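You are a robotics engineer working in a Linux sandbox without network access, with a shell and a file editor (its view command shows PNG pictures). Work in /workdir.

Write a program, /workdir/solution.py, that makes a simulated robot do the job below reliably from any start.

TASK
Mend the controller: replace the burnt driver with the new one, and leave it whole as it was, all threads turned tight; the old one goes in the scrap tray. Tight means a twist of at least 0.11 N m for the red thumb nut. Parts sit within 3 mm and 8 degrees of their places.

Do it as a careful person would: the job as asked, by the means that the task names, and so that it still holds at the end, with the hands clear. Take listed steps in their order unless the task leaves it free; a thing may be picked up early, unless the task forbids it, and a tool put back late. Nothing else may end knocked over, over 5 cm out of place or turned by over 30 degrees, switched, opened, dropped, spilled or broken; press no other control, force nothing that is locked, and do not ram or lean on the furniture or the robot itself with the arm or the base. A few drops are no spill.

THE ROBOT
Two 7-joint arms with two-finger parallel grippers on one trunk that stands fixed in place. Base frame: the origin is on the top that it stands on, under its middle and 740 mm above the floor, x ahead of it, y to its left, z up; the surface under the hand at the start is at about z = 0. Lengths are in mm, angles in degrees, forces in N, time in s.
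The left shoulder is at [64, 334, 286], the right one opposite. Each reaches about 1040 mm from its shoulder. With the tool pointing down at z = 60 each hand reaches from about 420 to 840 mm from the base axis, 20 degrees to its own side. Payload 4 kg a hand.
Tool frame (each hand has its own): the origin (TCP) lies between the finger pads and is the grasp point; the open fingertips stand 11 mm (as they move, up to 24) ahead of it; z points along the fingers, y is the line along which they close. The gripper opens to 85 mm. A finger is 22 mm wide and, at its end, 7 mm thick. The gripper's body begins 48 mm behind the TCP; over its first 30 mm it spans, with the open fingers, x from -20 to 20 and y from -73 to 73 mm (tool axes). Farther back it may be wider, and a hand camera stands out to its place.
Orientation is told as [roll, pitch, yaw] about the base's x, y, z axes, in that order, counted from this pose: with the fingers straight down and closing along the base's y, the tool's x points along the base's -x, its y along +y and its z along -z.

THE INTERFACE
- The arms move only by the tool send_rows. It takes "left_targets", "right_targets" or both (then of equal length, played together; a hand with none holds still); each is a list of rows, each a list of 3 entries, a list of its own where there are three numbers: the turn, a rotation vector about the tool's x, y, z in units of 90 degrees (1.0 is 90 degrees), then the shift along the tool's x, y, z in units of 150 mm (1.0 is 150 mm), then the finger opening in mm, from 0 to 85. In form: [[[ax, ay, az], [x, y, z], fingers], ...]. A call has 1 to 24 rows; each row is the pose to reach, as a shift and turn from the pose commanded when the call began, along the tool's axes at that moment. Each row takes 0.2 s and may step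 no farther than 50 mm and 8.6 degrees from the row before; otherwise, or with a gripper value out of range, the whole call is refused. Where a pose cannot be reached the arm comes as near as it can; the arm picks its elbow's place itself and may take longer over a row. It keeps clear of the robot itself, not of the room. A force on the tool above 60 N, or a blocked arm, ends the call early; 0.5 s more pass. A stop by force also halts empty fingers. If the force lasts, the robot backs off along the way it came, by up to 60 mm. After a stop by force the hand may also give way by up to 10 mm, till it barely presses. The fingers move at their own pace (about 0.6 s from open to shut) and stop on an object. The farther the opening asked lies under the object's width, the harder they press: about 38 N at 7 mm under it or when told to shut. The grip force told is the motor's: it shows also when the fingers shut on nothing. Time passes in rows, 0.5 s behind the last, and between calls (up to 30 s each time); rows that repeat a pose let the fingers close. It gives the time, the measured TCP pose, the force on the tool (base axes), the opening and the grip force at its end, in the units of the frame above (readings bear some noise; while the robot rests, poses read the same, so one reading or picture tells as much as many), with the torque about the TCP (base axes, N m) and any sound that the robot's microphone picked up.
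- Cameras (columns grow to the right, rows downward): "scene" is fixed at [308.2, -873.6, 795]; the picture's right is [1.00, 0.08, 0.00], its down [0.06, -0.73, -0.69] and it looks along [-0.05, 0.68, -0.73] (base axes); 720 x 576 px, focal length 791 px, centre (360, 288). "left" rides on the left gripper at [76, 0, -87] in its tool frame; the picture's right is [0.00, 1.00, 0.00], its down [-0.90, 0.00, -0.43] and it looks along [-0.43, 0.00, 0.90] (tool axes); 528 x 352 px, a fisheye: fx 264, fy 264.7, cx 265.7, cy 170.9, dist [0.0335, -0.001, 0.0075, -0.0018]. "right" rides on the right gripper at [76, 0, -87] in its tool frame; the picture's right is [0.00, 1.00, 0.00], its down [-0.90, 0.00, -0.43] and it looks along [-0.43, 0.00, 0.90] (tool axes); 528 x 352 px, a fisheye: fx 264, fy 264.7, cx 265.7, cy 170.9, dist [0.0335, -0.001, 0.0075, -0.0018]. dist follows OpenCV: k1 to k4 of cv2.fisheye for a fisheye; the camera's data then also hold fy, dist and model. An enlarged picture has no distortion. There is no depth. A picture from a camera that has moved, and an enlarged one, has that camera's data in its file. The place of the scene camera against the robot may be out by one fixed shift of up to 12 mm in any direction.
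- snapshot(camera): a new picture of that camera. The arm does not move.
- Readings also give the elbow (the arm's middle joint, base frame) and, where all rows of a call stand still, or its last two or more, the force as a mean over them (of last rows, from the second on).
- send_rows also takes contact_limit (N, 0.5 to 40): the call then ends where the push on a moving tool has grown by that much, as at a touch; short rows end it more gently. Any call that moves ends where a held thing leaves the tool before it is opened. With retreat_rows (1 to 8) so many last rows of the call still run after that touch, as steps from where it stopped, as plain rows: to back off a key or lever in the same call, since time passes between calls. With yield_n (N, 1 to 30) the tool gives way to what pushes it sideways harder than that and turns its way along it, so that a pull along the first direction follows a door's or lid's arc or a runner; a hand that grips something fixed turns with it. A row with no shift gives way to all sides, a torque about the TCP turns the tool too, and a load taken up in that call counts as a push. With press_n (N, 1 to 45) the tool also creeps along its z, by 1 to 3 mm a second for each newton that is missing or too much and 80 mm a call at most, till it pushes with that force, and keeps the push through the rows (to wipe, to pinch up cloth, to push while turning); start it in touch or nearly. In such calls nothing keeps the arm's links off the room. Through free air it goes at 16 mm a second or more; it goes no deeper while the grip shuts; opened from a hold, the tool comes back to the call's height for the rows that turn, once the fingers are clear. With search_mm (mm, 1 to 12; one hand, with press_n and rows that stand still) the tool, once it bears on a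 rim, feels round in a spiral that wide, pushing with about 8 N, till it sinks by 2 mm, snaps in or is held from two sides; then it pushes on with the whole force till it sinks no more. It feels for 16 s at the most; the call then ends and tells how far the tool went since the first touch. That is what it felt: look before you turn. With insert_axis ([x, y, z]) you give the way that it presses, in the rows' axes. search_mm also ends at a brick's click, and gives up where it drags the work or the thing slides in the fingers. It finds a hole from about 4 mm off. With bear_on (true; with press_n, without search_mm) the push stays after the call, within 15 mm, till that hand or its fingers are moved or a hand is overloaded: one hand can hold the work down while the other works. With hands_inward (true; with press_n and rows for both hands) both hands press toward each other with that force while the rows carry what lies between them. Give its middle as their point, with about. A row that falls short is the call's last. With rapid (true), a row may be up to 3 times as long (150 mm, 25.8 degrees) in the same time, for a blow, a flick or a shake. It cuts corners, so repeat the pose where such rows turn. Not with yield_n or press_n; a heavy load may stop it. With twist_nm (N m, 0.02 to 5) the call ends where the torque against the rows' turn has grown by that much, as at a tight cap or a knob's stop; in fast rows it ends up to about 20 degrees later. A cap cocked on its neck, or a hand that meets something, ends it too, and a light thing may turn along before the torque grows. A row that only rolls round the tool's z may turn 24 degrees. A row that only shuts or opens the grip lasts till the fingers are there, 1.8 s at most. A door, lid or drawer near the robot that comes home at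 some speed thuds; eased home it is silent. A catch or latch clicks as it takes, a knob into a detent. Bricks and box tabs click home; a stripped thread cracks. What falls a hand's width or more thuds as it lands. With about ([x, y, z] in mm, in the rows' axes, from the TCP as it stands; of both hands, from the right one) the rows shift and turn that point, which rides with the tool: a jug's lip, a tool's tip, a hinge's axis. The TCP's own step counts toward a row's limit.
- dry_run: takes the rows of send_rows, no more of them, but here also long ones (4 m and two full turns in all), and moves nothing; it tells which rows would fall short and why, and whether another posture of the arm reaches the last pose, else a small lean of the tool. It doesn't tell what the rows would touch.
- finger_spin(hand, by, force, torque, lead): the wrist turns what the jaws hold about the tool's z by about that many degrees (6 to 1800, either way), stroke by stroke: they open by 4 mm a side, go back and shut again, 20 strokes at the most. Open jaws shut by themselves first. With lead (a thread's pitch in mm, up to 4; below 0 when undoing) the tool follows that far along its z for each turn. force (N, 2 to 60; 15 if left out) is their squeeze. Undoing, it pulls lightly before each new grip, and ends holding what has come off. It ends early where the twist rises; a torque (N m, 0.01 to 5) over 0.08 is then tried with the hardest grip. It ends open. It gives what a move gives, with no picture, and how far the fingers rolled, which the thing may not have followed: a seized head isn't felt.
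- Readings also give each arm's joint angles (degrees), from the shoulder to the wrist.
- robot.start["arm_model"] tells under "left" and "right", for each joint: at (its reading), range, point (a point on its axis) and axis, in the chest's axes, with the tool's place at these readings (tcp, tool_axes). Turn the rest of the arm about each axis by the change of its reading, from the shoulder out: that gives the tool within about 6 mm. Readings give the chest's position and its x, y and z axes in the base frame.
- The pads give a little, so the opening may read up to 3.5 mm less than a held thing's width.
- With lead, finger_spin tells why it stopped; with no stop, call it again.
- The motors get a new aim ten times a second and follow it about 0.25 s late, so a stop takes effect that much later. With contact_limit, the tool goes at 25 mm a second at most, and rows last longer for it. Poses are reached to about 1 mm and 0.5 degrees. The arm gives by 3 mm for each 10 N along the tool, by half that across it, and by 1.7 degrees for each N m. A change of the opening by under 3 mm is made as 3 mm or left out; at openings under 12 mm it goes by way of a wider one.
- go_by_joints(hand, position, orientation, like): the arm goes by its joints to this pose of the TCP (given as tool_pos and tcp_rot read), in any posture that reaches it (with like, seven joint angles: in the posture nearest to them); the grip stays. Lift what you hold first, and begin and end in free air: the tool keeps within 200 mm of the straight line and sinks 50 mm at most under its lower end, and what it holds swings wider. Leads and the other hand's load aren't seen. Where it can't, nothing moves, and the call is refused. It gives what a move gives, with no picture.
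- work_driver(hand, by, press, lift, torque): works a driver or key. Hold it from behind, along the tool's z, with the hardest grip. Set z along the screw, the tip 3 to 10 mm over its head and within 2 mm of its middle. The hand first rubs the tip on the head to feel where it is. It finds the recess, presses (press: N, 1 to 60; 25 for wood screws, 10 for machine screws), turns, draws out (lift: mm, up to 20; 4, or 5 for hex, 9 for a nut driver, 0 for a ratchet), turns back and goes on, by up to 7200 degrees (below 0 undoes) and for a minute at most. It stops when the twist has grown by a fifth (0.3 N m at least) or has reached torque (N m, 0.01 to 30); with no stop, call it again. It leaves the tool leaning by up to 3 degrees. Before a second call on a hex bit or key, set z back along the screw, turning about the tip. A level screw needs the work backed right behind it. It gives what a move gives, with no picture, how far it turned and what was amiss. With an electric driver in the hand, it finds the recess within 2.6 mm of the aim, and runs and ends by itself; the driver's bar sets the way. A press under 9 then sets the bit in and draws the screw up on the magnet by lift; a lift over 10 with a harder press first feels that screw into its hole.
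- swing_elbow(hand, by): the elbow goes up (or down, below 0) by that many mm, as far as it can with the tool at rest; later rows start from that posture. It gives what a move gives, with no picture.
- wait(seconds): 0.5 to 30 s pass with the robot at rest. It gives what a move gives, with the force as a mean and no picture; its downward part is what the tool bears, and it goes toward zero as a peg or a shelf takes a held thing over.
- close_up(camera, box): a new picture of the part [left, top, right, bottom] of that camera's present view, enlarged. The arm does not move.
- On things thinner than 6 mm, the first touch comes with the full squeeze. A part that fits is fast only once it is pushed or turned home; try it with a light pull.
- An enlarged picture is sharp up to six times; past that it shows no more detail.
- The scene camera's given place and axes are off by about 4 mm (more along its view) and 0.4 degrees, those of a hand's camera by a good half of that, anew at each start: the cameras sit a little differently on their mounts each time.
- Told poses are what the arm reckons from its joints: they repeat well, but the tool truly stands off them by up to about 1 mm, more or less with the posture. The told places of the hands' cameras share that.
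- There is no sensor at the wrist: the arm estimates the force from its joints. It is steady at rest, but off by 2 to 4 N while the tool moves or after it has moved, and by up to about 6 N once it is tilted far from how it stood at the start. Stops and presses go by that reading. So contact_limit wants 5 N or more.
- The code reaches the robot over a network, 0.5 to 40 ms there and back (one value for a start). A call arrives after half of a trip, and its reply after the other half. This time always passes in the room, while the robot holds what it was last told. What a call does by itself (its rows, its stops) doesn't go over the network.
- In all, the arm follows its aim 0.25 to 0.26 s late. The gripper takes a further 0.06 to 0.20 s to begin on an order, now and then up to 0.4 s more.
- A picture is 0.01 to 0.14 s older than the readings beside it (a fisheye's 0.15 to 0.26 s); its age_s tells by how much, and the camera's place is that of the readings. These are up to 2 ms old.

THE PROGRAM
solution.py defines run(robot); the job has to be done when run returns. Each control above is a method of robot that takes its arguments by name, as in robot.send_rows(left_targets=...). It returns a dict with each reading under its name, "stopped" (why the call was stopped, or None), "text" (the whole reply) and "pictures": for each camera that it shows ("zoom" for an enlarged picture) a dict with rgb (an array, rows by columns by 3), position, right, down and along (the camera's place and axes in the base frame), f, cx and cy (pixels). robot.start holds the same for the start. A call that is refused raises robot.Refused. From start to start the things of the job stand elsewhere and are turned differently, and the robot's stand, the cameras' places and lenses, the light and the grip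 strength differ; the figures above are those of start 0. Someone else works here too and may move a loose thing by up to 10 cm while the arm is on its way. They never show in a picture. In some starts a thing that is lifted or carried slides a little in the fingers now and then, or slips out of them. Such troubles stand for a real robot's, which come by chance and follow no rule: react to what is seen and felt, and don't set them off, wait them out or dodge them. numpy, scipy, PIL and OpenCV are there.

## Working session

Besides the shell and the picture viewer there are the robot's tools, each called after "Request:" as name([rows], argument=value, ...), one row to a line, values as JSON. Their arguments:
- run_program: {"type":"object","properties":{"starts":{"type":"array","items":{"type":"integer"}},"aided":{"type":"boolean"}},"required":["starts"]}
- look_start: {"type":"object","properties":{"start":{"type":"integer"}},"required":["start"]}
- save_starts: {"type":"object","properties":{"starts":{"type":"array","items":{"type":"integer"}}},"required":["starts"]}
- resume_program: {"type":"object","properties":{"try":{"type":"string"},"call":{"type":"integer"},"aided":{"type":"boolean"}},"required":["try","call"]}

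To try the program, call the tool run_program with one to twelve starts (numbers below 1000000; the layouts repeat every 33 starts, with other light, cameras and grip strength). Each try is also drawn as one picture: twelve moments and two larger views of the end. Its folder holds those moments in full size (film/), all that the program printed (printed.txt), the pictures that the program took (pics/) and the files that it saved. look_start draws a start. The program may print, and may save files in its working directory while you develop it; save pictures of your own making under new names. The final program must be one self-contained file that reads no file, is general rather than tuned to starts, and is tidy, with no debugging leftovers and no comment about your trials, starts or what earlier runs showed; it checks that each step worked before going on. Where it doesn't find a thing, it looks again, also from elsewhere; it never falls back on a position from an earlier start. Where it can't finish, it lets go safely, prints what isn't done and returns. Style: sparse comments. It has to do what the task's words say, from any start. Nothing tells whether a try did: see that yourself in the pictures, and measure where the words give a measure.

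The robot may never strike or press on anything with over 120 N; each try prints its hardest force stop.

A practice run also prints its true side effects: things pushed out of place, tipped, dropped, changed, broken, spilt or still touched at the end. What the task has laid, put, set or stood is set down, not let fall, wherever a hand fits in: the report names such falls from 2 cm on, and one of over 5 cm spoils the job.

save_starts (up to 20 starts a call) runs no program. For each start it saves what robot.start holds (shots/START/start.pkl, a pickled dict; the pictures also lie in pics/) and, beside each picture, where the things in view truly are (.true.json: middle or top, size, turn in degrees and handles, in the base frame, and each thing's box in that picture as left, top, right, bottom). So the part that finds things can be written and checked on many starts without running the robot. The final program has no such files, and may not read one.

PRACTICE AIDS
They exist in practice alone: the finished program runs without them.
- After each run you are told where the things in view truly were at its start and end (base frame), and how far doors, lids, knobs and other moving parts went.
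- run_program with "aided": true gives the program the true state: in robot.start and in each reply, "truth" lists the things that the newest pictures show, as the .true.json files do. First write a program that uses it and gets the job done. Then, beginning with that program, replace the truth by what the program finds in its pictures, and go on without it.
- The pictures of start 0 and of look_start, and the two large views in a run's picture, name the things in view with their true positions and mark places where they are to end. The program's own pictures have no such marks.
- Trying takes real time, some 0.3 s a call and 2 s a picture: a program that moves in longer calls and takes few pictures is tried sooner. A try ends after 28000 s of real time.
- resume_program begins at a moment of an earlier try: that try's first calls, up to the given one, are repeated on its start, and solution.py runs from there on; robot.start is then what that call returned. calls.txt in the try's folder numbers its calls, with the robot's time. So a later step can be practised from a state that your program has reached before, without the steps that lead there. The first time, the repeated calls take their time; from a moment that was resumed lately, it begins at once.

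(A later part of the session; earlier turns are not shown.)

```bash
cd /workdir && for d in runs/026_*; do echo $d; awk '/^#/{n=$1} /INSPECT|=====|Error/{print n,$0}' $d/log.txt | sed 's/INSPECT [a-z]* [a-z]*//; s/  */ /g' | cut -c1-120 | head -24; done
```

```text
runs/026_start2
 ===== survey
#12 ===== off
#59 ===== drop
#85 ===== drop
#98 True 436.9 288.0 4.6 tilt 15 yaw 85 share 0.98 true 439 288 7 tilt 180 yaw 115.0
#115 True 404.6 380.2 5.8 tilt 176 yaw 39 share 1.00 true 404 380 7 tilt 180 yaw 150.0
#137 True 444.1 425.9 8.8 tilt 175 yaw 58 share 1.00 true 445 427 7 tilt 180 yaw 162.0
#160 True 449.1 434.1 8.7 tilt 175 yaw 59 share 1.00 true 450 434 7 tilt 180 yaw 113.0
#182 True 465.7 448.6 6.2 tilt 175 yaw 58 share 1.00 true 466 448 7 tilt 180 yaw 85.0
#205 True 432.0 417.1 15.1 tilt 94 yaw -41 share 0.69 true 431 417 11 tilt 90 yaw 150.0
#224 True 441.3 458.9 8.8 tilt 175 yaw 59 share 1.00 true 442 459 7 tilt 180 yaw 106.0
#244 True 485.4 467.6 6.0 tilt 176 yaw 62 share 1.00 true 486 466 7 tilt 180 yaw 81.0
#267 True 446.1 425.3 8.9 tilt 175 yaw 59 share 1.00 true 446 425 7 tilt 180 yaw 46.0
#290 True 464.0 449.7 8.8 tilt 175 yaw 58 share 1.00 true 464 450 7 tilt 180 yaw 31.0
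#304 True 454.9 413.4 5.6 tilt 12 yaw 88 share 1.00 true 455 415 7 tilt 180 yaw 20.0
#321 True 437.1 452.5 8.7 tilt 175 yaw 100 share 1.00 true 438 453 7 tilt 180 yaw 22.0
#343 True 438.1 416.7 11.4 tilt 93 yaw -41 share 0.67 true 437 415 11 tilt 90 yaw -30.0
#362 True 438.3 467.3 8.5 tilt 175 yaw 59 share 1.00 true 440 468 7 tilt 180 yaw -19.0
#381 True 434.6 521.7 8.7 tilt 176 yaw 100 share 1.00 true 435 522 7 tilt 180 yaw 17.0
#401 True 354.9 546.3 8.4 tilt 175 yaw 160 share 1.00 true 355 547 7 tilt 180 yaw 50.0
#421 True 384.3 373.8 4.6 tilt 12 yaw -129 share 1.00 true 384 375 7 tilt 180 yaw 80.0
runs/026_start24
 ===== survey
#14 ===== off
#55 ===== drop
#64 ===== drop
#100 False 202.7 -250.7 6.5 tilt 0 yaw 160 share 0.00 true 203 -252 7 tilt 180 yaw 33.0
#134 False 203.0 -251.4 6.5 tilt 0 yaw 160 share 0.00 true 203 -252 7 tilt 180 yaw 33.0
#161 False 203.3 -252.1 6.5 tilt 0 yaw 160 share 0.00 true 203 -252 7 tilt 180 yaw 33.0
#219 False 202.9 -249.2 6.5 tilt 0 yaw 160 share 0.00 true 203 -252 7 tilt 180 yaw 33.0
runs/026_start29
 ===== survey
#11 ===== drop
#25 ===== drop
#32 True 333.9 -562.8 9.3 tilt 1 yaw 49 share 0.97 true 332 -562 11 tilt 0 yaw 49.0
#41 ===== drop
#48 True 304.4 -613.9 7.8 tilt 166 yaw -140 share 0.77 true 307 -612 11 tilt 180 yaw -143.0
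#68 True 34.2 -110.1 -0.6 tilt 101 yaw -17 share 0.78 true 38 -109 10 tilt 106 yaw 20.0
#82 True 37.7 -109.1 7.1 tilt 99 yaw 19 share 0.81 true 38 -109 10 tilt 106 yaw 20.0
#96 True 37.2 -109.2 3.4 tilt 102 yaw -14 share 0.84 true 38 -109 10 tilt 106 yaw 20.0
#112 True 42.0 -109.1 6.1 tilt 99 yaw 21 share 0.83 true 38 -109 10 tilt 106 yaw 20.0
#126 True 43.1 -109.7 17.2 tilt 109 yaw 111 share 0.84 true 38 -109 10 tilt 106 yaw 20.0
#139 True 46.7 -108.9 0.7 tilt 30 yaw 113 share 0.84 true 38 -109 10 tilt 106 yaw 20.0
runs/026_start4
 ===== survey
#12 ===== off
#58 ===== drop
#67 ===== drop
#74 True 269.3 36.8 3.9 tilt 3 yaw -57 share 1.00 true 268 36 7 tilt 0 yaw -67.0
#85 ===== drop
#93 True 271.3 55.7 0.6 tilt 86 yaw -163 share 0.79 true 269 60 11 tilt 90 yaw 16.0
#112 True 292.6 47.4 7.6 tilt 91 yaw 45 share 0.73 true 292 50 11 tilt 90 yaw 40.0
#131 True 296.7 148.5 6.1 tilt 2 yaw -81 share 1.00 true 296 146 7 tilt 0 yaw -48.0
#140 ===== drop
#147 True 290.1 89.7 5.8 tilt 11 yaw -60 share 0.98 true 290 89 7 tilt 180 yaw 32.0
#164 True 293.3 162.1 2.5 tilt 10 yaw -82 share 0.98 true 293 161 7 tilt 180 yaw 37.0
#173 ===== drop
#180 True 293.1 166.2 0.2 tilt 13 yaw 50 share 1.00 true 292 164 7 tilt 180 yaw 29.0
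runs/026_start5
 ===== survey
#9 ===== drop
#22 ===== drop
#29 True 220.9 127.1 8.0 tilt 91 yaw 143 share 0.85 true 220 128 10 tilt 106 yaw 52.0
#70 True 189.1 263.6 10.8 tilt 1 yaw 121 share 0.94 true 189 263 11 tilt 0 yaw 121.0
#82 ===== drop
#90 True 324.7 137.8 -0.7 tilt 33 yaw -177 share 0.85 true 328 135 10 tilt 106 yaw -87.0
runs/026_start8
 ===== survey
#13 ===== drop
#25 ===== drop
#32 True 201.8 129.2 12.4 tilt 115 yaw -5 share 0.93 true 203 131 12 tilt 106 yaw -1.0
#51 True 243.4 32.2 4.3 tilt 2 yaw 30 share 0.98 true 243 33 11 tilt 0 yaw 31.0
#62 ===== drop
#69 True 227.0 -49.9 10.5 tilt 102 yaw 23 share 0.81 true 224 -52 10 tilt 106 yaw 116.0
#81 True 224.4 -53.7 6.9 tilt 105 yaw 134 share 0.86 true 224 -52 10 tilt 106 yaw 116.0
#96 True 225.8 -51.0 7.3 tilt 91 yaw 25 share 0.84 true 224 -52 10 tilt 106 yaw 116.0
#109 True 222.3 -47.0 17.0 tilt 108 yaw 132 share 0.80 true 224 -52 10 tilt 106 yaw 116.0
#123 True 223.6 -48.0 -0.2 tilt 34 yaw -151 share 0.89 true 224 -52 10 tilt 106 yaw 116.0
#140 True 222.3 -44.8 -0.3 tilt 32 yaw -154 share 0.89 true 224 -52 10 tilt 106 yaw 116.0
```

```bash
cd /workdir && ls && wc -l src/* && cat dev/build.py
```

```text
bak
dev
pics
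runs
shots
solution.py
src
start0
   99 src/1_basics.py
  241 src/2_views.py
  166 src/3_models.py
  197 src/4_arm.py
  165 src/5_room.py
  120 src/6_sight.py
  314 src/7_hands.py
   67 src/8_rescue.py
  443 src/9_job.py
 1812 total
import glob,sys
src='\n\n'.join(open(f).read().rstrip('\n')+'\n' for f in sorted(glob.glob('/workdir/src/*.py')))
open('/workdir/dev/sol.py','w').write(src)
if len(sys.argv)>1:
    if sys.argv[1]!='final':
        for f in sys.argv[1:]: src+='\n\n'+open(f'/workdir/dev/{f}.py').read()
    open('/workdir/solution.py','w').write(src)
```

```bash
cd /workdir && cat src/1_basics.py src/2_*.py
```

```text
"""Mend the controller: open it, swap the burnt driver for the new one, close it again.

Lengths are in mm, angles in degrees. A hand's frame has its origin between the
fingertips and its z pointing back up the fingers; a part's has it under its middle.
"""
import copy
import itertools

import cv2
import numpy as np
from scipy.spatial.transform import Rotation

UP = np.array([0.0, 0.0, 1.0])
TOOL_AXES = np.diag([-1.0, 1.0, -1.0])
TCP = np.array([0.0, 0.0, 20.0])

# The controller, with its front toward -y.
STUD_X = 56.0
SOCKETS_X = (-32.0, 0.0, 32.0)
HOOD_SEAT, DRIVER_SEAT, NUT_SEAT = 16.0, 23.0, 56.0
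THREAD_PITCH, THREAD_LENGTH, PIN_LENGTH = 0.8, 4.7, 5.8
TIGHT = 0.11


class Trouble(Exception):
    """A step did not work out."""


def spin(rotvec):
    return Rotation.from_rotvec(rotvec, degrees=True).as_matrix()


def rotvec_of(matrix):
    return Rotation.from_matrix(matrix).as_rotvec(degrees=True)


def wrap(angle, period=360):
    return (angle + period / 2) % period - period / 2


def length(v):
    return np.linalg.norm(v, axis=-1)


def bearing(v):
    return np.degrees(np.arctan2(v[..., 1], v[..., 0]))


def heading(angle):
    a = np.radians(angle)
    return np.stack([np.cos(a), np.sin(a), 0 * a], -1)


def ramp(value, low, high):
    return np.clip((value - low) / (high - low), 0, 1)


def lattice(*axes):
    return np.array(list(itertools.product(*map(np.atleast_1d, axes))), float)


def drum(x, y, zs, radius, n=24):
    ring = radius * heading(np.arange(n) * 360 / n)
    return np.vstack([ring + (x, y, z) for z in np.atleast_1d(zs)])


class Frame:
    """A place and orientation; calling it maps its own points outward."""

    def __init__(self, p, R=np.eye(3)):
        self.p, self.R = np.array(p, float), np.array(R, float)

    def __call__(self, points):
        return np.asarray(points, float) @ self.R.T + self.p

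    def __matmul__(self, other):
        return Frame(self(other.p), self.R @ other.R)

    def inverse(self):
        return Frame(-self.p @ self.R, self.R.T)

    def shifted(self, by):
        return Frame(self.p + by, self.R)

    @property
    def yaw(self):
        return float(bearing(self.R[:, 0]))

    @property
    def tilt(self):
        return float(np.degrees(np.arccos(np.clip(self.R[2, 2], -1, 1))))


def level(x, y, z=0.0, yaw=0.0):
    return Frame((x, y, z), spin(yaw * UP))


def apart(a, b):
    return float(length(a.p[:2] - b.p[:2]))
class View:
    """A picture, the camera that took it, and what of it the robot hides."""

    def __init__(self, picture, camera=None):
        self.rgb = picture["rgb"]
        axes = np.array([picture[k] for k in ("right", "down", "along")], float).T
        self.camera = camera or Frame(picture["position"], axes)
        self.focal = np.array([picture["f"], picture.get("fy", picture["f"])], float)
        self.centre = np.array([picture["cx"], picture["cy"]], float)
        self.fisheye = picture["dist"] if picture.get("model") == "fisheye" else None
        self.size = np.array(self.rgb.shape[1::-1])
        self.clear = np.ones(self.rgb.shape[:2], np.float32)
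        self.colours = None

    def bent(self, angle):
        return angle * np.polyval([*self.fisheye[::-1], 1], angle ** 2)

    def pixels(self, local):
        across = length(local[..., :2]) + 1e-9
        if self.fisheye is None:
            scale = 1 / np.maximum(local[..., 2], 0.05 * across)
        else:
            scale = self.bent(np.minimum(np.arctan2(across, local[..., 2]), 1.6)) / across
        return self.centre + self.focal * local[..., :2] * scale[..., None]

    def project(self, points):
        return self.pixels(self.camera.inverse()(points))

    def at_height(self, pixel, z):
        flat = (np.asarray(pixel, float) - self.centre) / self.focal
        if self.fisheye is not None:
            angles = np.linspace(0, 1.5, 300)
            radius = length(flat) + 1e-9
            flat = flat * (np.tan(np.interp(radius, self.bent(angles), angles)) / radius)[..., None]
        ray = flat @ self.camera.R[:, :2].T + self.camera.R[:, 2]
        return self.camera.p + ray * ((z - self.camera.p[2]) / np.minimum(ray[..., 2], -0.05))[..., None]

    def scale(self, point):
        """Pixels to a millimetre there."""
        local = self.camera.inverse()(point)
        return self.focal[0] / max(local[2] if self.fisheye is None else length(local), 1)

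    def outline(self, points):
        return cv2.convexHull(self.project(points).astype(np.float32))[:, 0]

    def hide(self, points):
        if self.camera.inverse()(points)[:, 2].max() > 0:
            cv2.fillConvexPoly(self.clear, self.outline(points).astype(np.int32), 0)

    def without(self, bodies):
        view = copy.copy(self)
        view.clear = self.clear.copy()
        for body in bodies:
            view.hide(body)
        return view

    def colour(self, name):
        """How much each pixel, from 0 to 1, has that colour."""
        if self.colours is None:
            self.colours = colour_maps(self.rgb, self.clear)
        return self.colours[name]


def colour_maps(rgb, clear):
    smooth = cv2.GaussianBlur(rgb.astype(np.float32), (0, 0), 0.8)
    r, g, b = np.moveaxis(np.log(smooth + 10), -1, 0)
    light = smooth.max(-1)
    light = light / np.percentile(light[clear > 0] if clear.any() else light, 70)
    greenish = cv2.GaussianBlur(g - (r + b) / 2, (0, 0), 1.0)
    maps = {
        "red": ramp(r - np.maximum(g, b), 0.25, 0.55) * ramp(g - b, 0.5, 0.35),
        "purple": ramp(np.minimum(r, b) - g, 0.04, 0.2) * ramp(b - g, 0.1, 0.3) * ramp(b - r, -0.2, -0.05),
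        "yellow": ramp(np.minimum(r, g) - b, 0.22, 0.42) * ramp(r - g, -0.15, -0.05) * ramp(light, 0.35, 0.6),
        "blue": ramp(b - r, 0.25, 0.55) * ramp(g - r, 0.0, 0.15),
        "green": ramp(g - np.maximum(r, b), 0.2, 0.4),
        "table": ramp(greenish, 0.06, 0.1) * ramp(greenish, 0.32, 0.24) * ramp(light, 0.25, 0.4),
        "light": np.log(light + 0.1),
    }
    plain = 1 - np.maximum.reduce([maps[k] for k in ("red", "purple", "yellow", "blue", "green", "table")])
    maps["pale"] = plain * ramp(light, 0.6, 0.85)
    maps["dark"] = plain * ramp(light, 0.8, 0.55) * clear
    maps["shade"], maps["any"] = -maps["light"], 2 * maps["light"]
    return {name: image.astype(np.float32) for name, image in maps.items()}


def sample(image, pixels):
    grid = (pixels - 0.5).astype(np.float32).reshape(len(pixels), -1, 2)
    return cv2.remap(image, grid[..., 0], grid[..., 1], cv2.INTER_LINEAR).reshape(pixels.shape[:-1])


def blobs(view, colour, z):
    """Patches of a colour, as their place at height z and their area in mm2."""
    mask = (view.colour(colour) > 0.5).astype(np.uint8)
    mask = cv2.morphologyEx(mask, cv2.MORPH_CLOSE, np.ones((3, 3), np.uint8))
    _, _, stats, middles = cv2.connectedComponentsWithStats(mask)
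    found = []
    for count, middle in zip(stats[1:, cv2.CC_STAT_AREA], middles[1:]):
        if count >= 10:
            place = view.at_height(middle + 0.5, z)
            found.append((place, count / view.scale(place) ** 2))
    return found


def floor_grid(centre, span, step, z=0.0):
    ticks = np.arange(-round(span / step), round(span / step) + 1) * step
    x, y = np.meshgrid(centre[0] + ticks, centre[1] + ticks, indexing="ij")
    return np.stack([x, y, np.full(x.shape, z)], -1)


def votes(views, colour, points):
    """+1 where the points show the colour, -1 where they show another, 0 where unseen."""
    total = seen = 0
    for view in views:
        pixels = view.project(points)
        clear = sample(view.clear, pixels)
        total = total + clear * (2 * sample(view.colour(colour), pixels) - 1)
        seen = seen + clear
    return total / np.maximum(seen, 1)


def sweep(views, pattern, centre, span, step, yaws):
    """Tries a pattern of coloured points at every place and yaw; gives the best with its score."""
    pad = int(max(length(points[:, :2]).max() for points, _, _ in pattern) / step) + 2
    n = 2 * round(span / step) + 1
    layers = {}
    for points, colour, _ in pattern:
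        for z in set(points[:, 2]):
            if (colour, z) not in layers:
                grid = floor_grid(centre, (n // 2 + pad) * step, step, centre[2] + z)
                layers[colour, z] = votes(views, colour, grid)
    whole = sum(abs(weight) for _, _, weight in pattern)
    best = (None, -2.0)
    for yaw in yaws:
        score = np.zeros((n, n), np.float32)
        turn = spin(yaw * UP).T / step
        for points, colour, weight in pattern:
            cells = np.rint(points @ turn).astype(int) + pad
            part = sum(layers[colour, z][i:i + n, j:j + n] for (i, j, _), z in zip(cells, points[:, 2]))
            score += part * (weight / len(points) / whole)
        i, j = np.unravel_index(cv2.GaussianBlur(score, (0, 0), 0.7).argmax(), score.shape)
        if score[i, j] > best[1]:
            place = centre + step * np.array([i - n // 2, j - n // 2, 0])
            best = (level(*place, yaw), float(score[i, j]))
    return best


def match(views, pattern, centre, span, yaws, step=5):
    rough, _ = sweep(views, pattern, np.asarray(centre, float), span, step, yaws)
    return sweep(views, pattern, rough.p, 2 * step, 1.5, rough.yaw + np.arange(-6, 6.1, 1))


def edge_probes(view, parts, frame):
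    """Points along the outlines of convex parts: place in the part, pixel, outward normal, part."""
    found = []
    hulls = [view.outline(frame(points)) for points, _ in parts]
    for k, (points, colour) in enumerate(parts):
        if colour is None:
            continue
        ring = points[cv2.convexHull(view.project(frame(points)).astype(np.float32), returnPoints=False)[:, 0]]
        for a, b in zip(ring, np.roll(ring, -1, 0)):
            ends = view.project(frame([a, b]))
            n = int(np.clip(length(ends[1] - ends[0]) / 7, 1, 24))
            local = a + (b - a) * ((np.arange(n) + 1) / (n + 1))[:, None]
            pixel = view.project(frame(local))
            along = view.project(frame(local + (b - a) * 0.01)) - pixel
            normal = along[:, ::-1] * (1, -1) / (length(along)[:, None] + 1e-12)
            for row in zip(local, pixel, normal):
                outside = tuple(row[1] + row[2])
                covers = (hull for m, hull in enumerate(hulls) if m < k or m > k and parts[m][1] == colour)
                if all(cv2.pointPolygonTest(hull, outside, False) < 0 for hull in covers):
                    found.append((*row, k))
    return [np.array(column) for column in zip(*found)]


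def edge_offsets(view, colour, pixel, normal, reach):
    """How far out along each normal the colour ends; NaN where it shows no end, and whether in view."""
    steps = np.arange(-np.ceil(reach) - 2, np.ceil(reach) + 2.1, 0.5)
    line = pixel[:, None] + normal[:, None] * steps[:, None]
    values = sample(view.colour(colour), line)
    clear = sample(view.clear, line) > 0.99
    fall = (values[:, :-8] - values[:, 8:]) * (clear[:, :-8] & clear[:, 8:])
    fall = np.abs(fall) if colour == "any" else fall
    steps = steps[4:-4]
    peak = (np.minimum(fall, 0.6 + 0.2 * fall) * (1 - 0.3 * np.abs(steps) / steps[-1])).argmax(1)
    near = np.maximum(fall, 0) ** 3 * (np.abs(steps - steps[peak, None]) <= 2.5)
    offset = (near * steps).sum(1) / (near.sum(1) + 1e-12)
    return np.where(fall.max(1) > 0.25, offset, np.nan), clear[:, len(clear[0]) // 2]


def fit(view, parts, guess, freedom, reaches=(4, 2.5, 1.5, 0.8, 0.6)):
    """Pulls a model's outlines onto the picture's edges; gives its frame and the share of them that agree.

    Parts are convex, listed from front to back. Freedom is how far the guess may be
    off along and about the base's axes; reaches are the search ranges, round by round.
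    """
    frame, moved, share = guess, np.zeros(6), 0.0
    freedom = np.asarray(freedom, float)
    if freedom.ndim == 1:
        freedom = np.diag(freedom)
    scale = view.scale(guess.p)
    for reach in reaches:
        reach = max(reach * scale, 2.0)
        probes = edge_probes(view, parts, frame)
        if not probes:
            return frame, 0.0
        local, pixel, normal, index = probes
        offset, seen = np.zeros(len(local)), np.zeros(len(local), bool)
        for k in set(index):
            own = index == k
            offset[own], seen[own] = edge_offsets(view, parts[k][1], pixel[own], normal[own], reach)
        good = seen & np.isfinite(offset)
        if good.sum() < 8:
            return frame, 0.0
        world, pixel, normal, offset = frame(local[good]), pixel[good], normal[good], offset[good]
        slope = np.stack([((view.project(world + 0.01 * e) - pixel) * normal).sum(1) * 100 for e in np.eye(3)], 1)
        slope = np.hstack([slope, np.radians(np.cross(world - frame.p, slope))]) @ freedom
        noise, step = max(0.4 * scale, 1.5), np.zeros(6)
        for width in (1.0, 0.6, 0.4, 0.3):
            weight = 1 / (1 + ((offset - slope @ step) / (width * reach)) ** 2) ** 2 / noise ** 2
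            step = np.linalg.solve((slope.T * weight) @ slope + np.eye(6), (slope.T * weight) @ offset - moved)
        moved += step
        change = freedom @ step
        frame = Frame(frame.p + change[:3], spin(change[3:]) @ frame.R)
        agree = np.abs(offset - slope @ step) < max(0.6 * scale, 1.3)
        share = agree.sum() / max(seen.sum(), 0.3 * len(seen))
    return frame, float(share)


def best_fit(view, thing, guesses, *options, enough=0.93):
    """Fits a thing from one guess after another; gives the best frame and its share."""
    best = (None, 0.0)
    for guess in guesses:
        result = fit(view, thing.parts(guess.inverse()(view.camera.p)), guess, *options)
        best = max(best, result, key=lambda one: one[1])
        if best[1] > enough:
            break
    return best


def round_about(frame, distance):
    return [frame] + [frame.shifted(distance * heading(angle)) for angle in range(0, 360, 60)]
```

```bash
cd /workdir && python3 dev/build.py hook && cat src/3_models.py src/4_arm.py
```

```text
def on_leaflet(marks):
    return np.array([(x, -94 + 0.53 * z, z) for x, z, *_ in marks], float)


# Patterns, for finding things from afar: points, their colour and their weight.
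LEAFLET_PATTERN = [
    (on_leaflet([(-164, 89), (-107, 71), (-83, 115), (-33, 97), (32, 76), (90, 61), (177, 61)]), "red", 1.5),
    (on_leaflet([(-21, 200), (-1, 195), (19, 190)]), "purple", 0.5),
    (on_leaflet([(-160, 160), (-130, 145), (-100, 150), (134, 61), (100, 35), (170, 35), (25, 35)]), "pale", -1),
    (on_leaflet(lattice(np.linspace(-198, 198, 8), (15, 135, 215), 0)), "pale", 2),
    (lattice(np.linspace(-200, 200, 7), -108, 0), "table", 1),
]
HOOD_TOP = lattice((-64, -40, -26, 26, 40, 64), (-22, 22), 40)
FAN = np.vstack([drum(0, 0, 40, 13, 6), drum(0, 0, 40, 5, 3)])
HOOD_PATTERN = [
    (HOOD_TOP, "pale", 2), (drum(0, 0, 40, 24, 8), "pale", 1), (FAN, "dark", 2),
    (np.vstack([lattice((-50, 50), (-50, 50), 0), lattice((-90, 90), (-15, 15), 0)]), "pale", -1),
]
TERMINALS = lattice((-39, -32, -25, -7, 0, 7, 25, 32, 39), (33, 39), 24)
CLOSED_PATTERN = [
    (np.vstack([drum(x, 0, 66, 5, 3) for x in (-STUD_X, STUD_X)]), "red", 2),
    (HOOD_TOP + HOOD_SEAT * UP, "pale", 2), (FAN + HOOD_SEAT * UP, "dark", 1),
    (lattice((-72, -58, 58, 72), (-37, 37), 12), "dark", 1),
]
HOODED_PATTERN = CLOSED_PATTERN[1:]
OPEN_PATTERN = [
    (TERMINALS, "green", 1), (TERMINALS * (1, -1, 1), "green", -1),
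    (lattice(SOCKETS_X, (-1, 7), 36), "purple", 1), (lattice((-66, 66), 0, 36), "purple", -1),
    (np.vstack([lattice((-70, 70), (-33, 0, 33), 16), lattice((-40, 0, 40), -34, 16)]), "dark", 1),
    (np.vstack([lattice((-92, 92), (-30, 30), 8), lattice((-60, 0, 60), (-56, 56), 8)]), "dark", -1),
]
STUD_GAP_PATTERN = [(r * heading(np.arange(70, 291, 11)), "light", weight) for r, weight in ((2.85, -1), (4.2, 1))]
TRAY_PATTERN = [
    (np.vstack([lattice((-50, 0, 50), (-38, 0, 38), 26), lattice((-45, 45), (-33, 33), 4)]), "red", 1),
    (np.vstack([lattice((-63, 63), (-30, 0, 30), (0, 28)), lattice((-40, 0, 40), (-51, 51), (0, 28))]), "red", -1),
]


def slab(x, y, zs, corner):
    return np.vstack([lattice((corner - x, x - corner), (-y, y), zs), lattice((-x, x), (corner - y, y - corner), zs)])


# Outlines, for measuring things from near: convex parts and the colour that ends at their edge.
KNURL, HUB = (drum(0, 0, (4.4, 13.4), 10.45), "red"), (drum(0, 0, (0, 4.4), 6.5), "red")
HOOD_PARTS = [(drum(0, 0, 41.3, 17.25, 32), "shade"), (slab(68.1, 28, (0, 40), 3), "any")]
HOLE_PARTS = [(drum(x, 0, 40, 2.8), "shade") for x in (-STUD_X, STUD_X)]
BASE_PARTS = [(lattice((x - 11, x + 11), (31.1, 40.9), (16, 27)), "green") for x in SOCKETS_X]
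BASE_PARTS += [(lattice((-61, 61), (-21.5, 21.5), 21.8), "blue"), (slab(78, 42, (0, 15.5), 5), "shade")]
DRIVER_BOARD = lattice((-10.5, 10.5), (-13, 13), (8.4, 9.8))
HEAT_SINK = lattice((-7, 7), (-4.45, 9.45), (9.8, 22))
TRIMMER = drum(0, -9.35, (9.8, 14.2), 2.9, 16)


def driver_parts(colour, eye):
    parts = [(HEAT_SINK, colour), (DRIVER_BOARD, colour)]
    parts.insert(2 if eye[2] < 10 else 0 if eye[1] < -4 else 1, (TRIMMER, "yellow"))
    return parts


def board_parts(filled):
    """The open controller, with drivers in the sockets at these x."""
    drivers = [(part + (x, 0, DRIVER_SEAT), None) for x in filled for part in (HEAT_SINK, DRIVER_BOARD, TRIMMER)]
    sockets = [(lattice((x - 12, x + 12), (-14, 14), (21, 30)), None) for x in SOCKETS_X]
    studs = [(drum(x, 0, (21, 66), 3, 8), None) for x in (-STUD_X, STUD_X)]
    dots = [(drum(x, -18, 21.8, 2.5, 16), "yellow") for x in SOCKETS_X]
    return drivers + sockets + studs + dots + BASE_PARTS


def finger_parts(opening):
    """Both fingertips as the hand's camera sees them, in the hand's frame."""
    parts = [(lattice(-10.25, (1.75, 6.85), (-1.2, 33)), "light"),
             (lattice((-10.25, 12), (-2, 20), (32, 60)), None),
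             (lattice((-10.25, 9.1), (-0.15, 6.85), (-1.2, 34)), "shade"),
             (np.vstack([lattice(-10.25, (4, 10.5), 7.85), lattice(-10.25, (4, 12.35), (12.5, 34))]), "shade")]
    return [((points + (0, opening / 2, 0)) * (1, side, 1), colour) for side in (-1, 1) for points, colour in parts]


class Thing:
    """Something on the table: where it was last seen, how to find it and how to hold it."""

    pattern = colour = None
    period, likeness = 360, 0.6
    handle, grip_yaws, opening, squeeze = (0, 0, 0), (0, 180), 85, 0
    balls = np.zeros((0, 4))
    footprint = [(0, 40)]
    tips, yaws, grip_axes = (), range(0, 360, 20), range(0, 360, 90)

    def __init__(self, name, size):
        self.name, self.size = name, np.array(size, float)
        self.frame = self.held = None
        self.middle = 0.6 * self.size * UP
        self.astray, self.decoys = False, []

    @property
    def fitted(self):
        """Whether it sits on the controller."""
        return self.frame is not None and self.held is None and not self.astray and self.frame.p[2] > 8

    def box(self, margin=0.0):
        x, y, z = self.size / (2, 2, 1) + margin
        return lattice((-x, x), (-y, y), (-margin, z))

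    def covers(self, points, margin=0.0):
        return (np.abs(self.frame.inverse()(points)[..., :2]) < self.size[:2] / 2 + margin).all(-1)

    def parts(self, eye):
        return []


class Tray(Thing):
    pattern, colour, period = TRAY_PATTERN, "red", 180

    def __init__(self):
        super().__init__("scrap tray", (110, 85, 28))


class Controller(Thing):
    def __init__(self):
        super().__init__("controller", (156, 84, 66))
        self.pattern, self.filled = CLOSED_PATTERN, list(SOCKETS_X)

    def parts(self, eye):
        if self.pattern is OPEN_PATTERN:
            return board_parts(self.filled)
        return [(points + HOOD_SEAT * UP, colour) for points, colour in HOOD_PARTS]


class Hood(Thing):
    pattern, period = HOOD_PATTERN, 180
    handle, opening, squeeze = (0, 0, 22), 78, 50
    balls = np.array([(x, 0, 0, 37) for x in (-48, 0, 48)], float)
    footprint = [(-45, 46), (0, 52), (45, 46)]
    tips, yaws, grip_axes = lattice((0, -15, 15, -30, 30), (0, -12, 12, -24, 24), 0), [0], (90, 270)

    def __init__(self):
        super().__init__("hood", (136, 56, 40))

    def parts(self, eye):
        return HOOD_PARTS if self.fitted else HOLE_PARTS + HOOD_PARTS


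class Nut(Thing):
    colour, period, likeness = "red", 0, 0.8
    handle, grip_yaws, opening, squeeze = (0, 0, 6.5), range(0, 360, 15), 36, 16
    tips, grip_axes = lattice((0, 41, 90, 180), 0, 0), range(0, 360, 5)

    def __init__(self, stud_x):
        super().__init__("thumb nut", (21, 21, 13))
        self.stud_x = stud_x

    def parts(self, eye):
        if not self.astray:
            return [KNURL]
        return [(drum(0, 0, 0, 2.6), "shade"), HUB, KNURL] if eye[2] < 0 else [(drum(0, 0, 13.4, 2.6), "shade"), KNURL, HUB]


class Driver(Thing):
    handle, opening, squeeze = (0, 2.5, 19), 28, 8
    tips = np.vstack([lattice((0, -80, 80, -106, 106, 135, 180), 0, 0), lattice(0, (-72, 72, -106, 106), 0)])

    def __init__(self, name, colour):
        super().__init__(name, (21, 26, 22))
        self.colour = colour

    def parts(self, eye):
        return driver_parts(self.colour, eye)
UPPER_ARM, FOREARM, WRIST = 420.8, 314.4, 329.5
NEAREST, FARTHEST = 246.5, 731.0
TWIST_LIMIT = 163


def hand_balls(opening):
    """Spheres (x, y, z, radius) that cover a hand, in its frame."""
    half = opening / 2
    pairs = [(0, half + 5, 7, 12), (0, half + 10, 28, 14), (0, half + 16, 55, 18), (0, 42, 82, 24), (-55, 25, 185, 32)]
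    middle = [(0, 0, 95, 38), (-82, 0, 114, 26), (52, 0, 117, 26)] + [(0, 0, z, 45) for z in range(135, 340, 48)]
    return np.array(middle + pairs + [(x, -y, z, r) for x, y, z, r in pairs], float)


def hand_blocks(opening):
    """Convex pieces of a hand that its own camera looks past."""
    half, tip = opening / 2, 20 - np.interp(opening, (0, 15, 30, 60, 85), (23.7, 24.2, 23.5, 18.6, 10.9))
    side = [lattice((-11.7, 11.7), (half - 0.3, half + 7.5), (tip - 0.7, tip + 38)),
            lattice((-12, 12), (half + 5, half + 17), (tip + 7, tip + 40)),
            np.vstack([lattice((-19, 19), (half - 1, half + 24), tip + 36), lattice((-19, 19), (5, 45 + half), 70)])]
    return side + [block * (1, -1, 1) for block in side] + [lattice((-25, 25), (-45, 45), (66, 100))]


def chain(a, b, radius, n):
    t = np.linspace(0, 1, n)[:, None]
    points = np.asarray(a, float)[..., None, :] * (1 - t) + np.asarray(b, float)[..., None, :] * t
    return np.concatenate([points, np.full((*points.shape[:-1], 1), radius)], -1)


class Arm:
    """One arm with its hand and camera. A stance is (x, y, z, yaw, pitch) of the hand."""

    def __init__(self, robot, side):
        self.robot, self.side, self.reply = robot, side, robot.start
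        chest = Frame(robot.start["chest position"], np.transpose(robot.start["chest axes"]))
        joints = chest(robot.start["arm_model"][side]["point"])
        self.shoulder = np.array([*joints[0, :2], joints[1, 2]])
        self.foot = chain(self.shoulder * (1, 1, 0.05), self.shoulder + 35 * UP, 53, 10)
        self.frame = self.measured()
        self.order = min(self.read("opening"), 85.0)
        self.load = None
        self.lens = View(robot.start["pictures"][side])
        self.mount = self.frame.inverse() @ self.lens.camera
        self.mount.R = spin(rotvec_of(self.mount.R))
        self.calibrated = False
        self.failed = []

    def read(self, name):
        return self.reply[f"{self.side}_{name}"]

    def measured(self):
        R = Rotation.from_euler("xyz", self.read("tcp_rot"), degrees=True).as_matrix()
        return Frame(np.array(self.read("tool_pos")) - R @ TCP, R)

    @property
    def stance(self):
        return stance_of(self.frame)

    def posture(self, stances):
        """Hand axes, leaning a little where the reach needs it, and that lean."""
        R = Rotation.from_euler("ZY", stances[:, 3:], degrees=True).as_matrix()
        wrist = stances[:, :3] + WRIST * R[:, :, 2] - self.shoulder
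        radius = length(wrist[:, :2])
        low, high = (np.sqrt(np.maximum(r ** 2 - wrist[:, 2] ** 2, 0)) for r in (NEAREST, FARTHEST))
        lean = np.degrees((np.clip(radius, np.maximum(low, 170), high) - radius) / WRIST)
        return spin(heading(bearing(wrist) + 90) * lean[:, None]) @ R, np.abs(lean)

    def frame_at(self, stance):
        return Frame(stance[:3], self.posture(np.array([stance], float))[0][0])

    def radius(self, points):
        return length(points[..., :2] - self.shoulder[:2])

    def polar(self, stances):
        """(bearing, radius, z, twist of the wrist, pitch) about the arm's foot."""
        turn = bearing(stances[..., :2] - self.shoulder[:2])
        twist = wrap(stances[..., 3] - turn - 180)
        return np.stack([turn, self.radius(stances), stances[..., 2], twist, stances[..., 4]], -1)

    def unpolar(self, polars):
        turn, radius, z, twist, pitch = polars.T
        place = self.shoulder + radius[:, None] * heading(turn)
        return np.stack([place[:, 0], place[:, 1], z, turn + twist + 180, pitch], -1)

    def has_failed(self, stances):
        """How often the hand has had trouble at about these stances."""
        return sum((length(stances[:, :2] - one[:2]) < 20) & (np.abs(wrap(stances[:, 3] - one[3])) < 40)
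                   for one in self.failed)

    def elbow_circle(self, wrists):
        span = np.clip(length(wrists - self.shoulder), 150, UPPER_ARM + FOREARM - 1)[..., None]
        axis = (wrists - self.shoulder) / length(wrists - self.shoulder)[..., None]
        out = (UPPER_ARM ** 2 - FOREARM ** 2 + span ** 2) / (2 * span)
        aside = heading(bearing(axis) + 90) * np.sqrt(UPPER_ARM ** 2 - out ** 2)
        return self.shoulder + out * axis, np.cross(axis, aside), aside

    def link_balls(self, wrists, elbows):
        return np.concatenate([chain(self.shoulder, elbows, 58, 7)[..., 2:, :], chain(elbows, wrists, 52, 6)], -2)

    def balls_at(self, stances, opening, load=None, swing=25.0):
        """For each stance, spheres that cover the hand with its load, the links, and these as the elbow swings."""
        R = self.posture(stances)[0]
        own = hand_balls(opening) if load is None else np.vstack([hand_balls(opening), load.balls])
        hand = np.tile(own, (len(R), 1, 1))
        hand[..., :3] = stances[:, None, :3] + np.einsum("nij,mj->nmi", R, own[:, :3])
        wrists = stances[:, :3] + WRIST * R[:, :, 2]
        middle, top, aside = self.elbow_circle(wrists)
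        angle = np.radians(swing).reshape(-1, 1)
        swung = [self.link_balls(wrists, middle + top * np.cos(a) + aside * np.sin(a)) for a in (angle, -angle)]
        return hand, self.link_balls(wrists, middle + top), np.concatenate([hand] + swung, 1)

    def balls(self):
        """Spheres that cover the arm as it stands."""
        hand = hand_balls(self.read("opening"))
        hand[:, :3] = self.frame(hand[:, :3])
        elbow = np.array(self.read("elbow"))
        return np.vstack([hand, chain(self.shoulder, elbow, 58, 9), chain(elbow, self.frame(WRIST * UP), 52, 7)])

    def elbow_aside(self):
        """How far the elbow has swung out of the upright plane, as an angle and a distance."""
        middle, top, aside = self.elbow_circle(self.frame(WRIST * UP))
        out = np.array(self.read("elbow")) - middle
        return abs(np.degrees(np.arctan2(out @ aside, out @ top))), abs(out @ aside) / length(aside)

    def raise_elbow(self, beyond=22):
        for _ in range(2):
            angle, distance = self.elbow_aside()
            if angle < beyond or distance < 40:
                return
            try:
                self.reply = self.robot.swing_elbow(hand=self.side, by=250)
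            except self.robot.Refused:
                return

    def send(self, frames, orders=None, **options):
        """Plays one row for each frame; gives why the call stopped early, if it did."""
        orders = orders or [self.order] * len(frames)
        tool = Frame(self.frame(TCP), self.frame.R @ TOOL_AXES).inverse()
        rows = [[(rotvec_of(tool.R @ f.R @ TOOL_AXES) / 90).tolist(), (tool(f(TCP)) / 150).tolist(), float(order)]
                for f, order in zip(frames, orders)]
        self.reply = self.robot.send_rows(**{f"{self.side}_targets": rows}, **options)
        self.order = orders[-1]
        stopped, reached = self.reply["stopped"], self.measured()
        fell_short = length(reached.p - frames[-1].p) > 3 + 0.7 * length(self.read("wrist_force"))
        self.frame = reached if stopped or fell_short or "press_n" in options else frames[-1]
        return stopped

    def settle(self, gain=0.5):
        """In free air: draws the reckoned pose toward the noisy reading."""
        now = self.measured()
        shift, turn = now.p - self.frame.p, rotvec_of(now.R @ self.frame.R.T)
        if length(shift) > 2 or length(turn) > 1.5:
            gain = 1.0
        self.frame = Frame(self.frame.p + gain * shift, spin(gain * turn) @ self.frame.R)

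    def spaced(self, corners, step=42.0):
        """Frames, at most a row apart, from here through these."""
        frames = []
        for start, end in zip([self.frame] + corners, corners):
            shift, turn = end.p - start.p, rotvec_of(end.R @ start.R.T)
            n = int(np.ceil(max(length(shift) / step, length(turn) / 8.4, 1)))
            frames += [Frame(start.p + shift * t, spin(turn * t) @ start.R) for t in np.arange(1, n + 1) / n]
        return frames

    def line(self, goal, step=30.0, order=None, **options):
        """Goes straight to a frame near by, in one call."""
        frames = self.spaced([goal], max(step, length(goal.p - self.frame.p) / 23.9))
        return self.send(frames, None if order is None else [order] * len(frames), **options)

    def rise(self, by, step=30.0, **options):
        return self.line(self.frame.shifted(by * UP), step, **options)

    def fingers(self, order):
        self.send([self.frame], [order])
        return self.read("opening")

    def grips(self, thing):
        return thing.squeeze + 1.5 < self.read("opening") < thing.size[1] + 4 and self.read("finger_force") > 5

    def picture(self, points=None, border=8):
        """The whole view, or the part of it round these points enlarged."""
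        camera = self.frame @ self.mount
        if points is None:
            view = View(self.robot.snapshot(camera=self.side)["pictures"][self.side], camera)
        else:
            pixels = self.lens.pixels(camera.inverse()(points))
            low, high = pixels.min(0), pixels.max(0)
            half = np.clip((high - low).max() / 2 + border, 44, self.lens.size.min() / 2 - 1)
            middle = np.clip((low + high) / 2, half, self.lens.size - half)
            box = [int(v) for v in (*(middle - half), *(middle + half))]
            view = View(self.robot.close_up(camera=self.side, box=box)["pictures"]["zoom"], camera)
        for block in hand_blocks(self.read("opening")):
            view.hide(self.frame(block))
        return view


def stance_of(frame):
    return np.array([*frame.p, bearing(frame.R[:, 1]) - 90, np.degrees(np.arctan2(-frame.R[2, 0], frame.R[2, 2]))])
```

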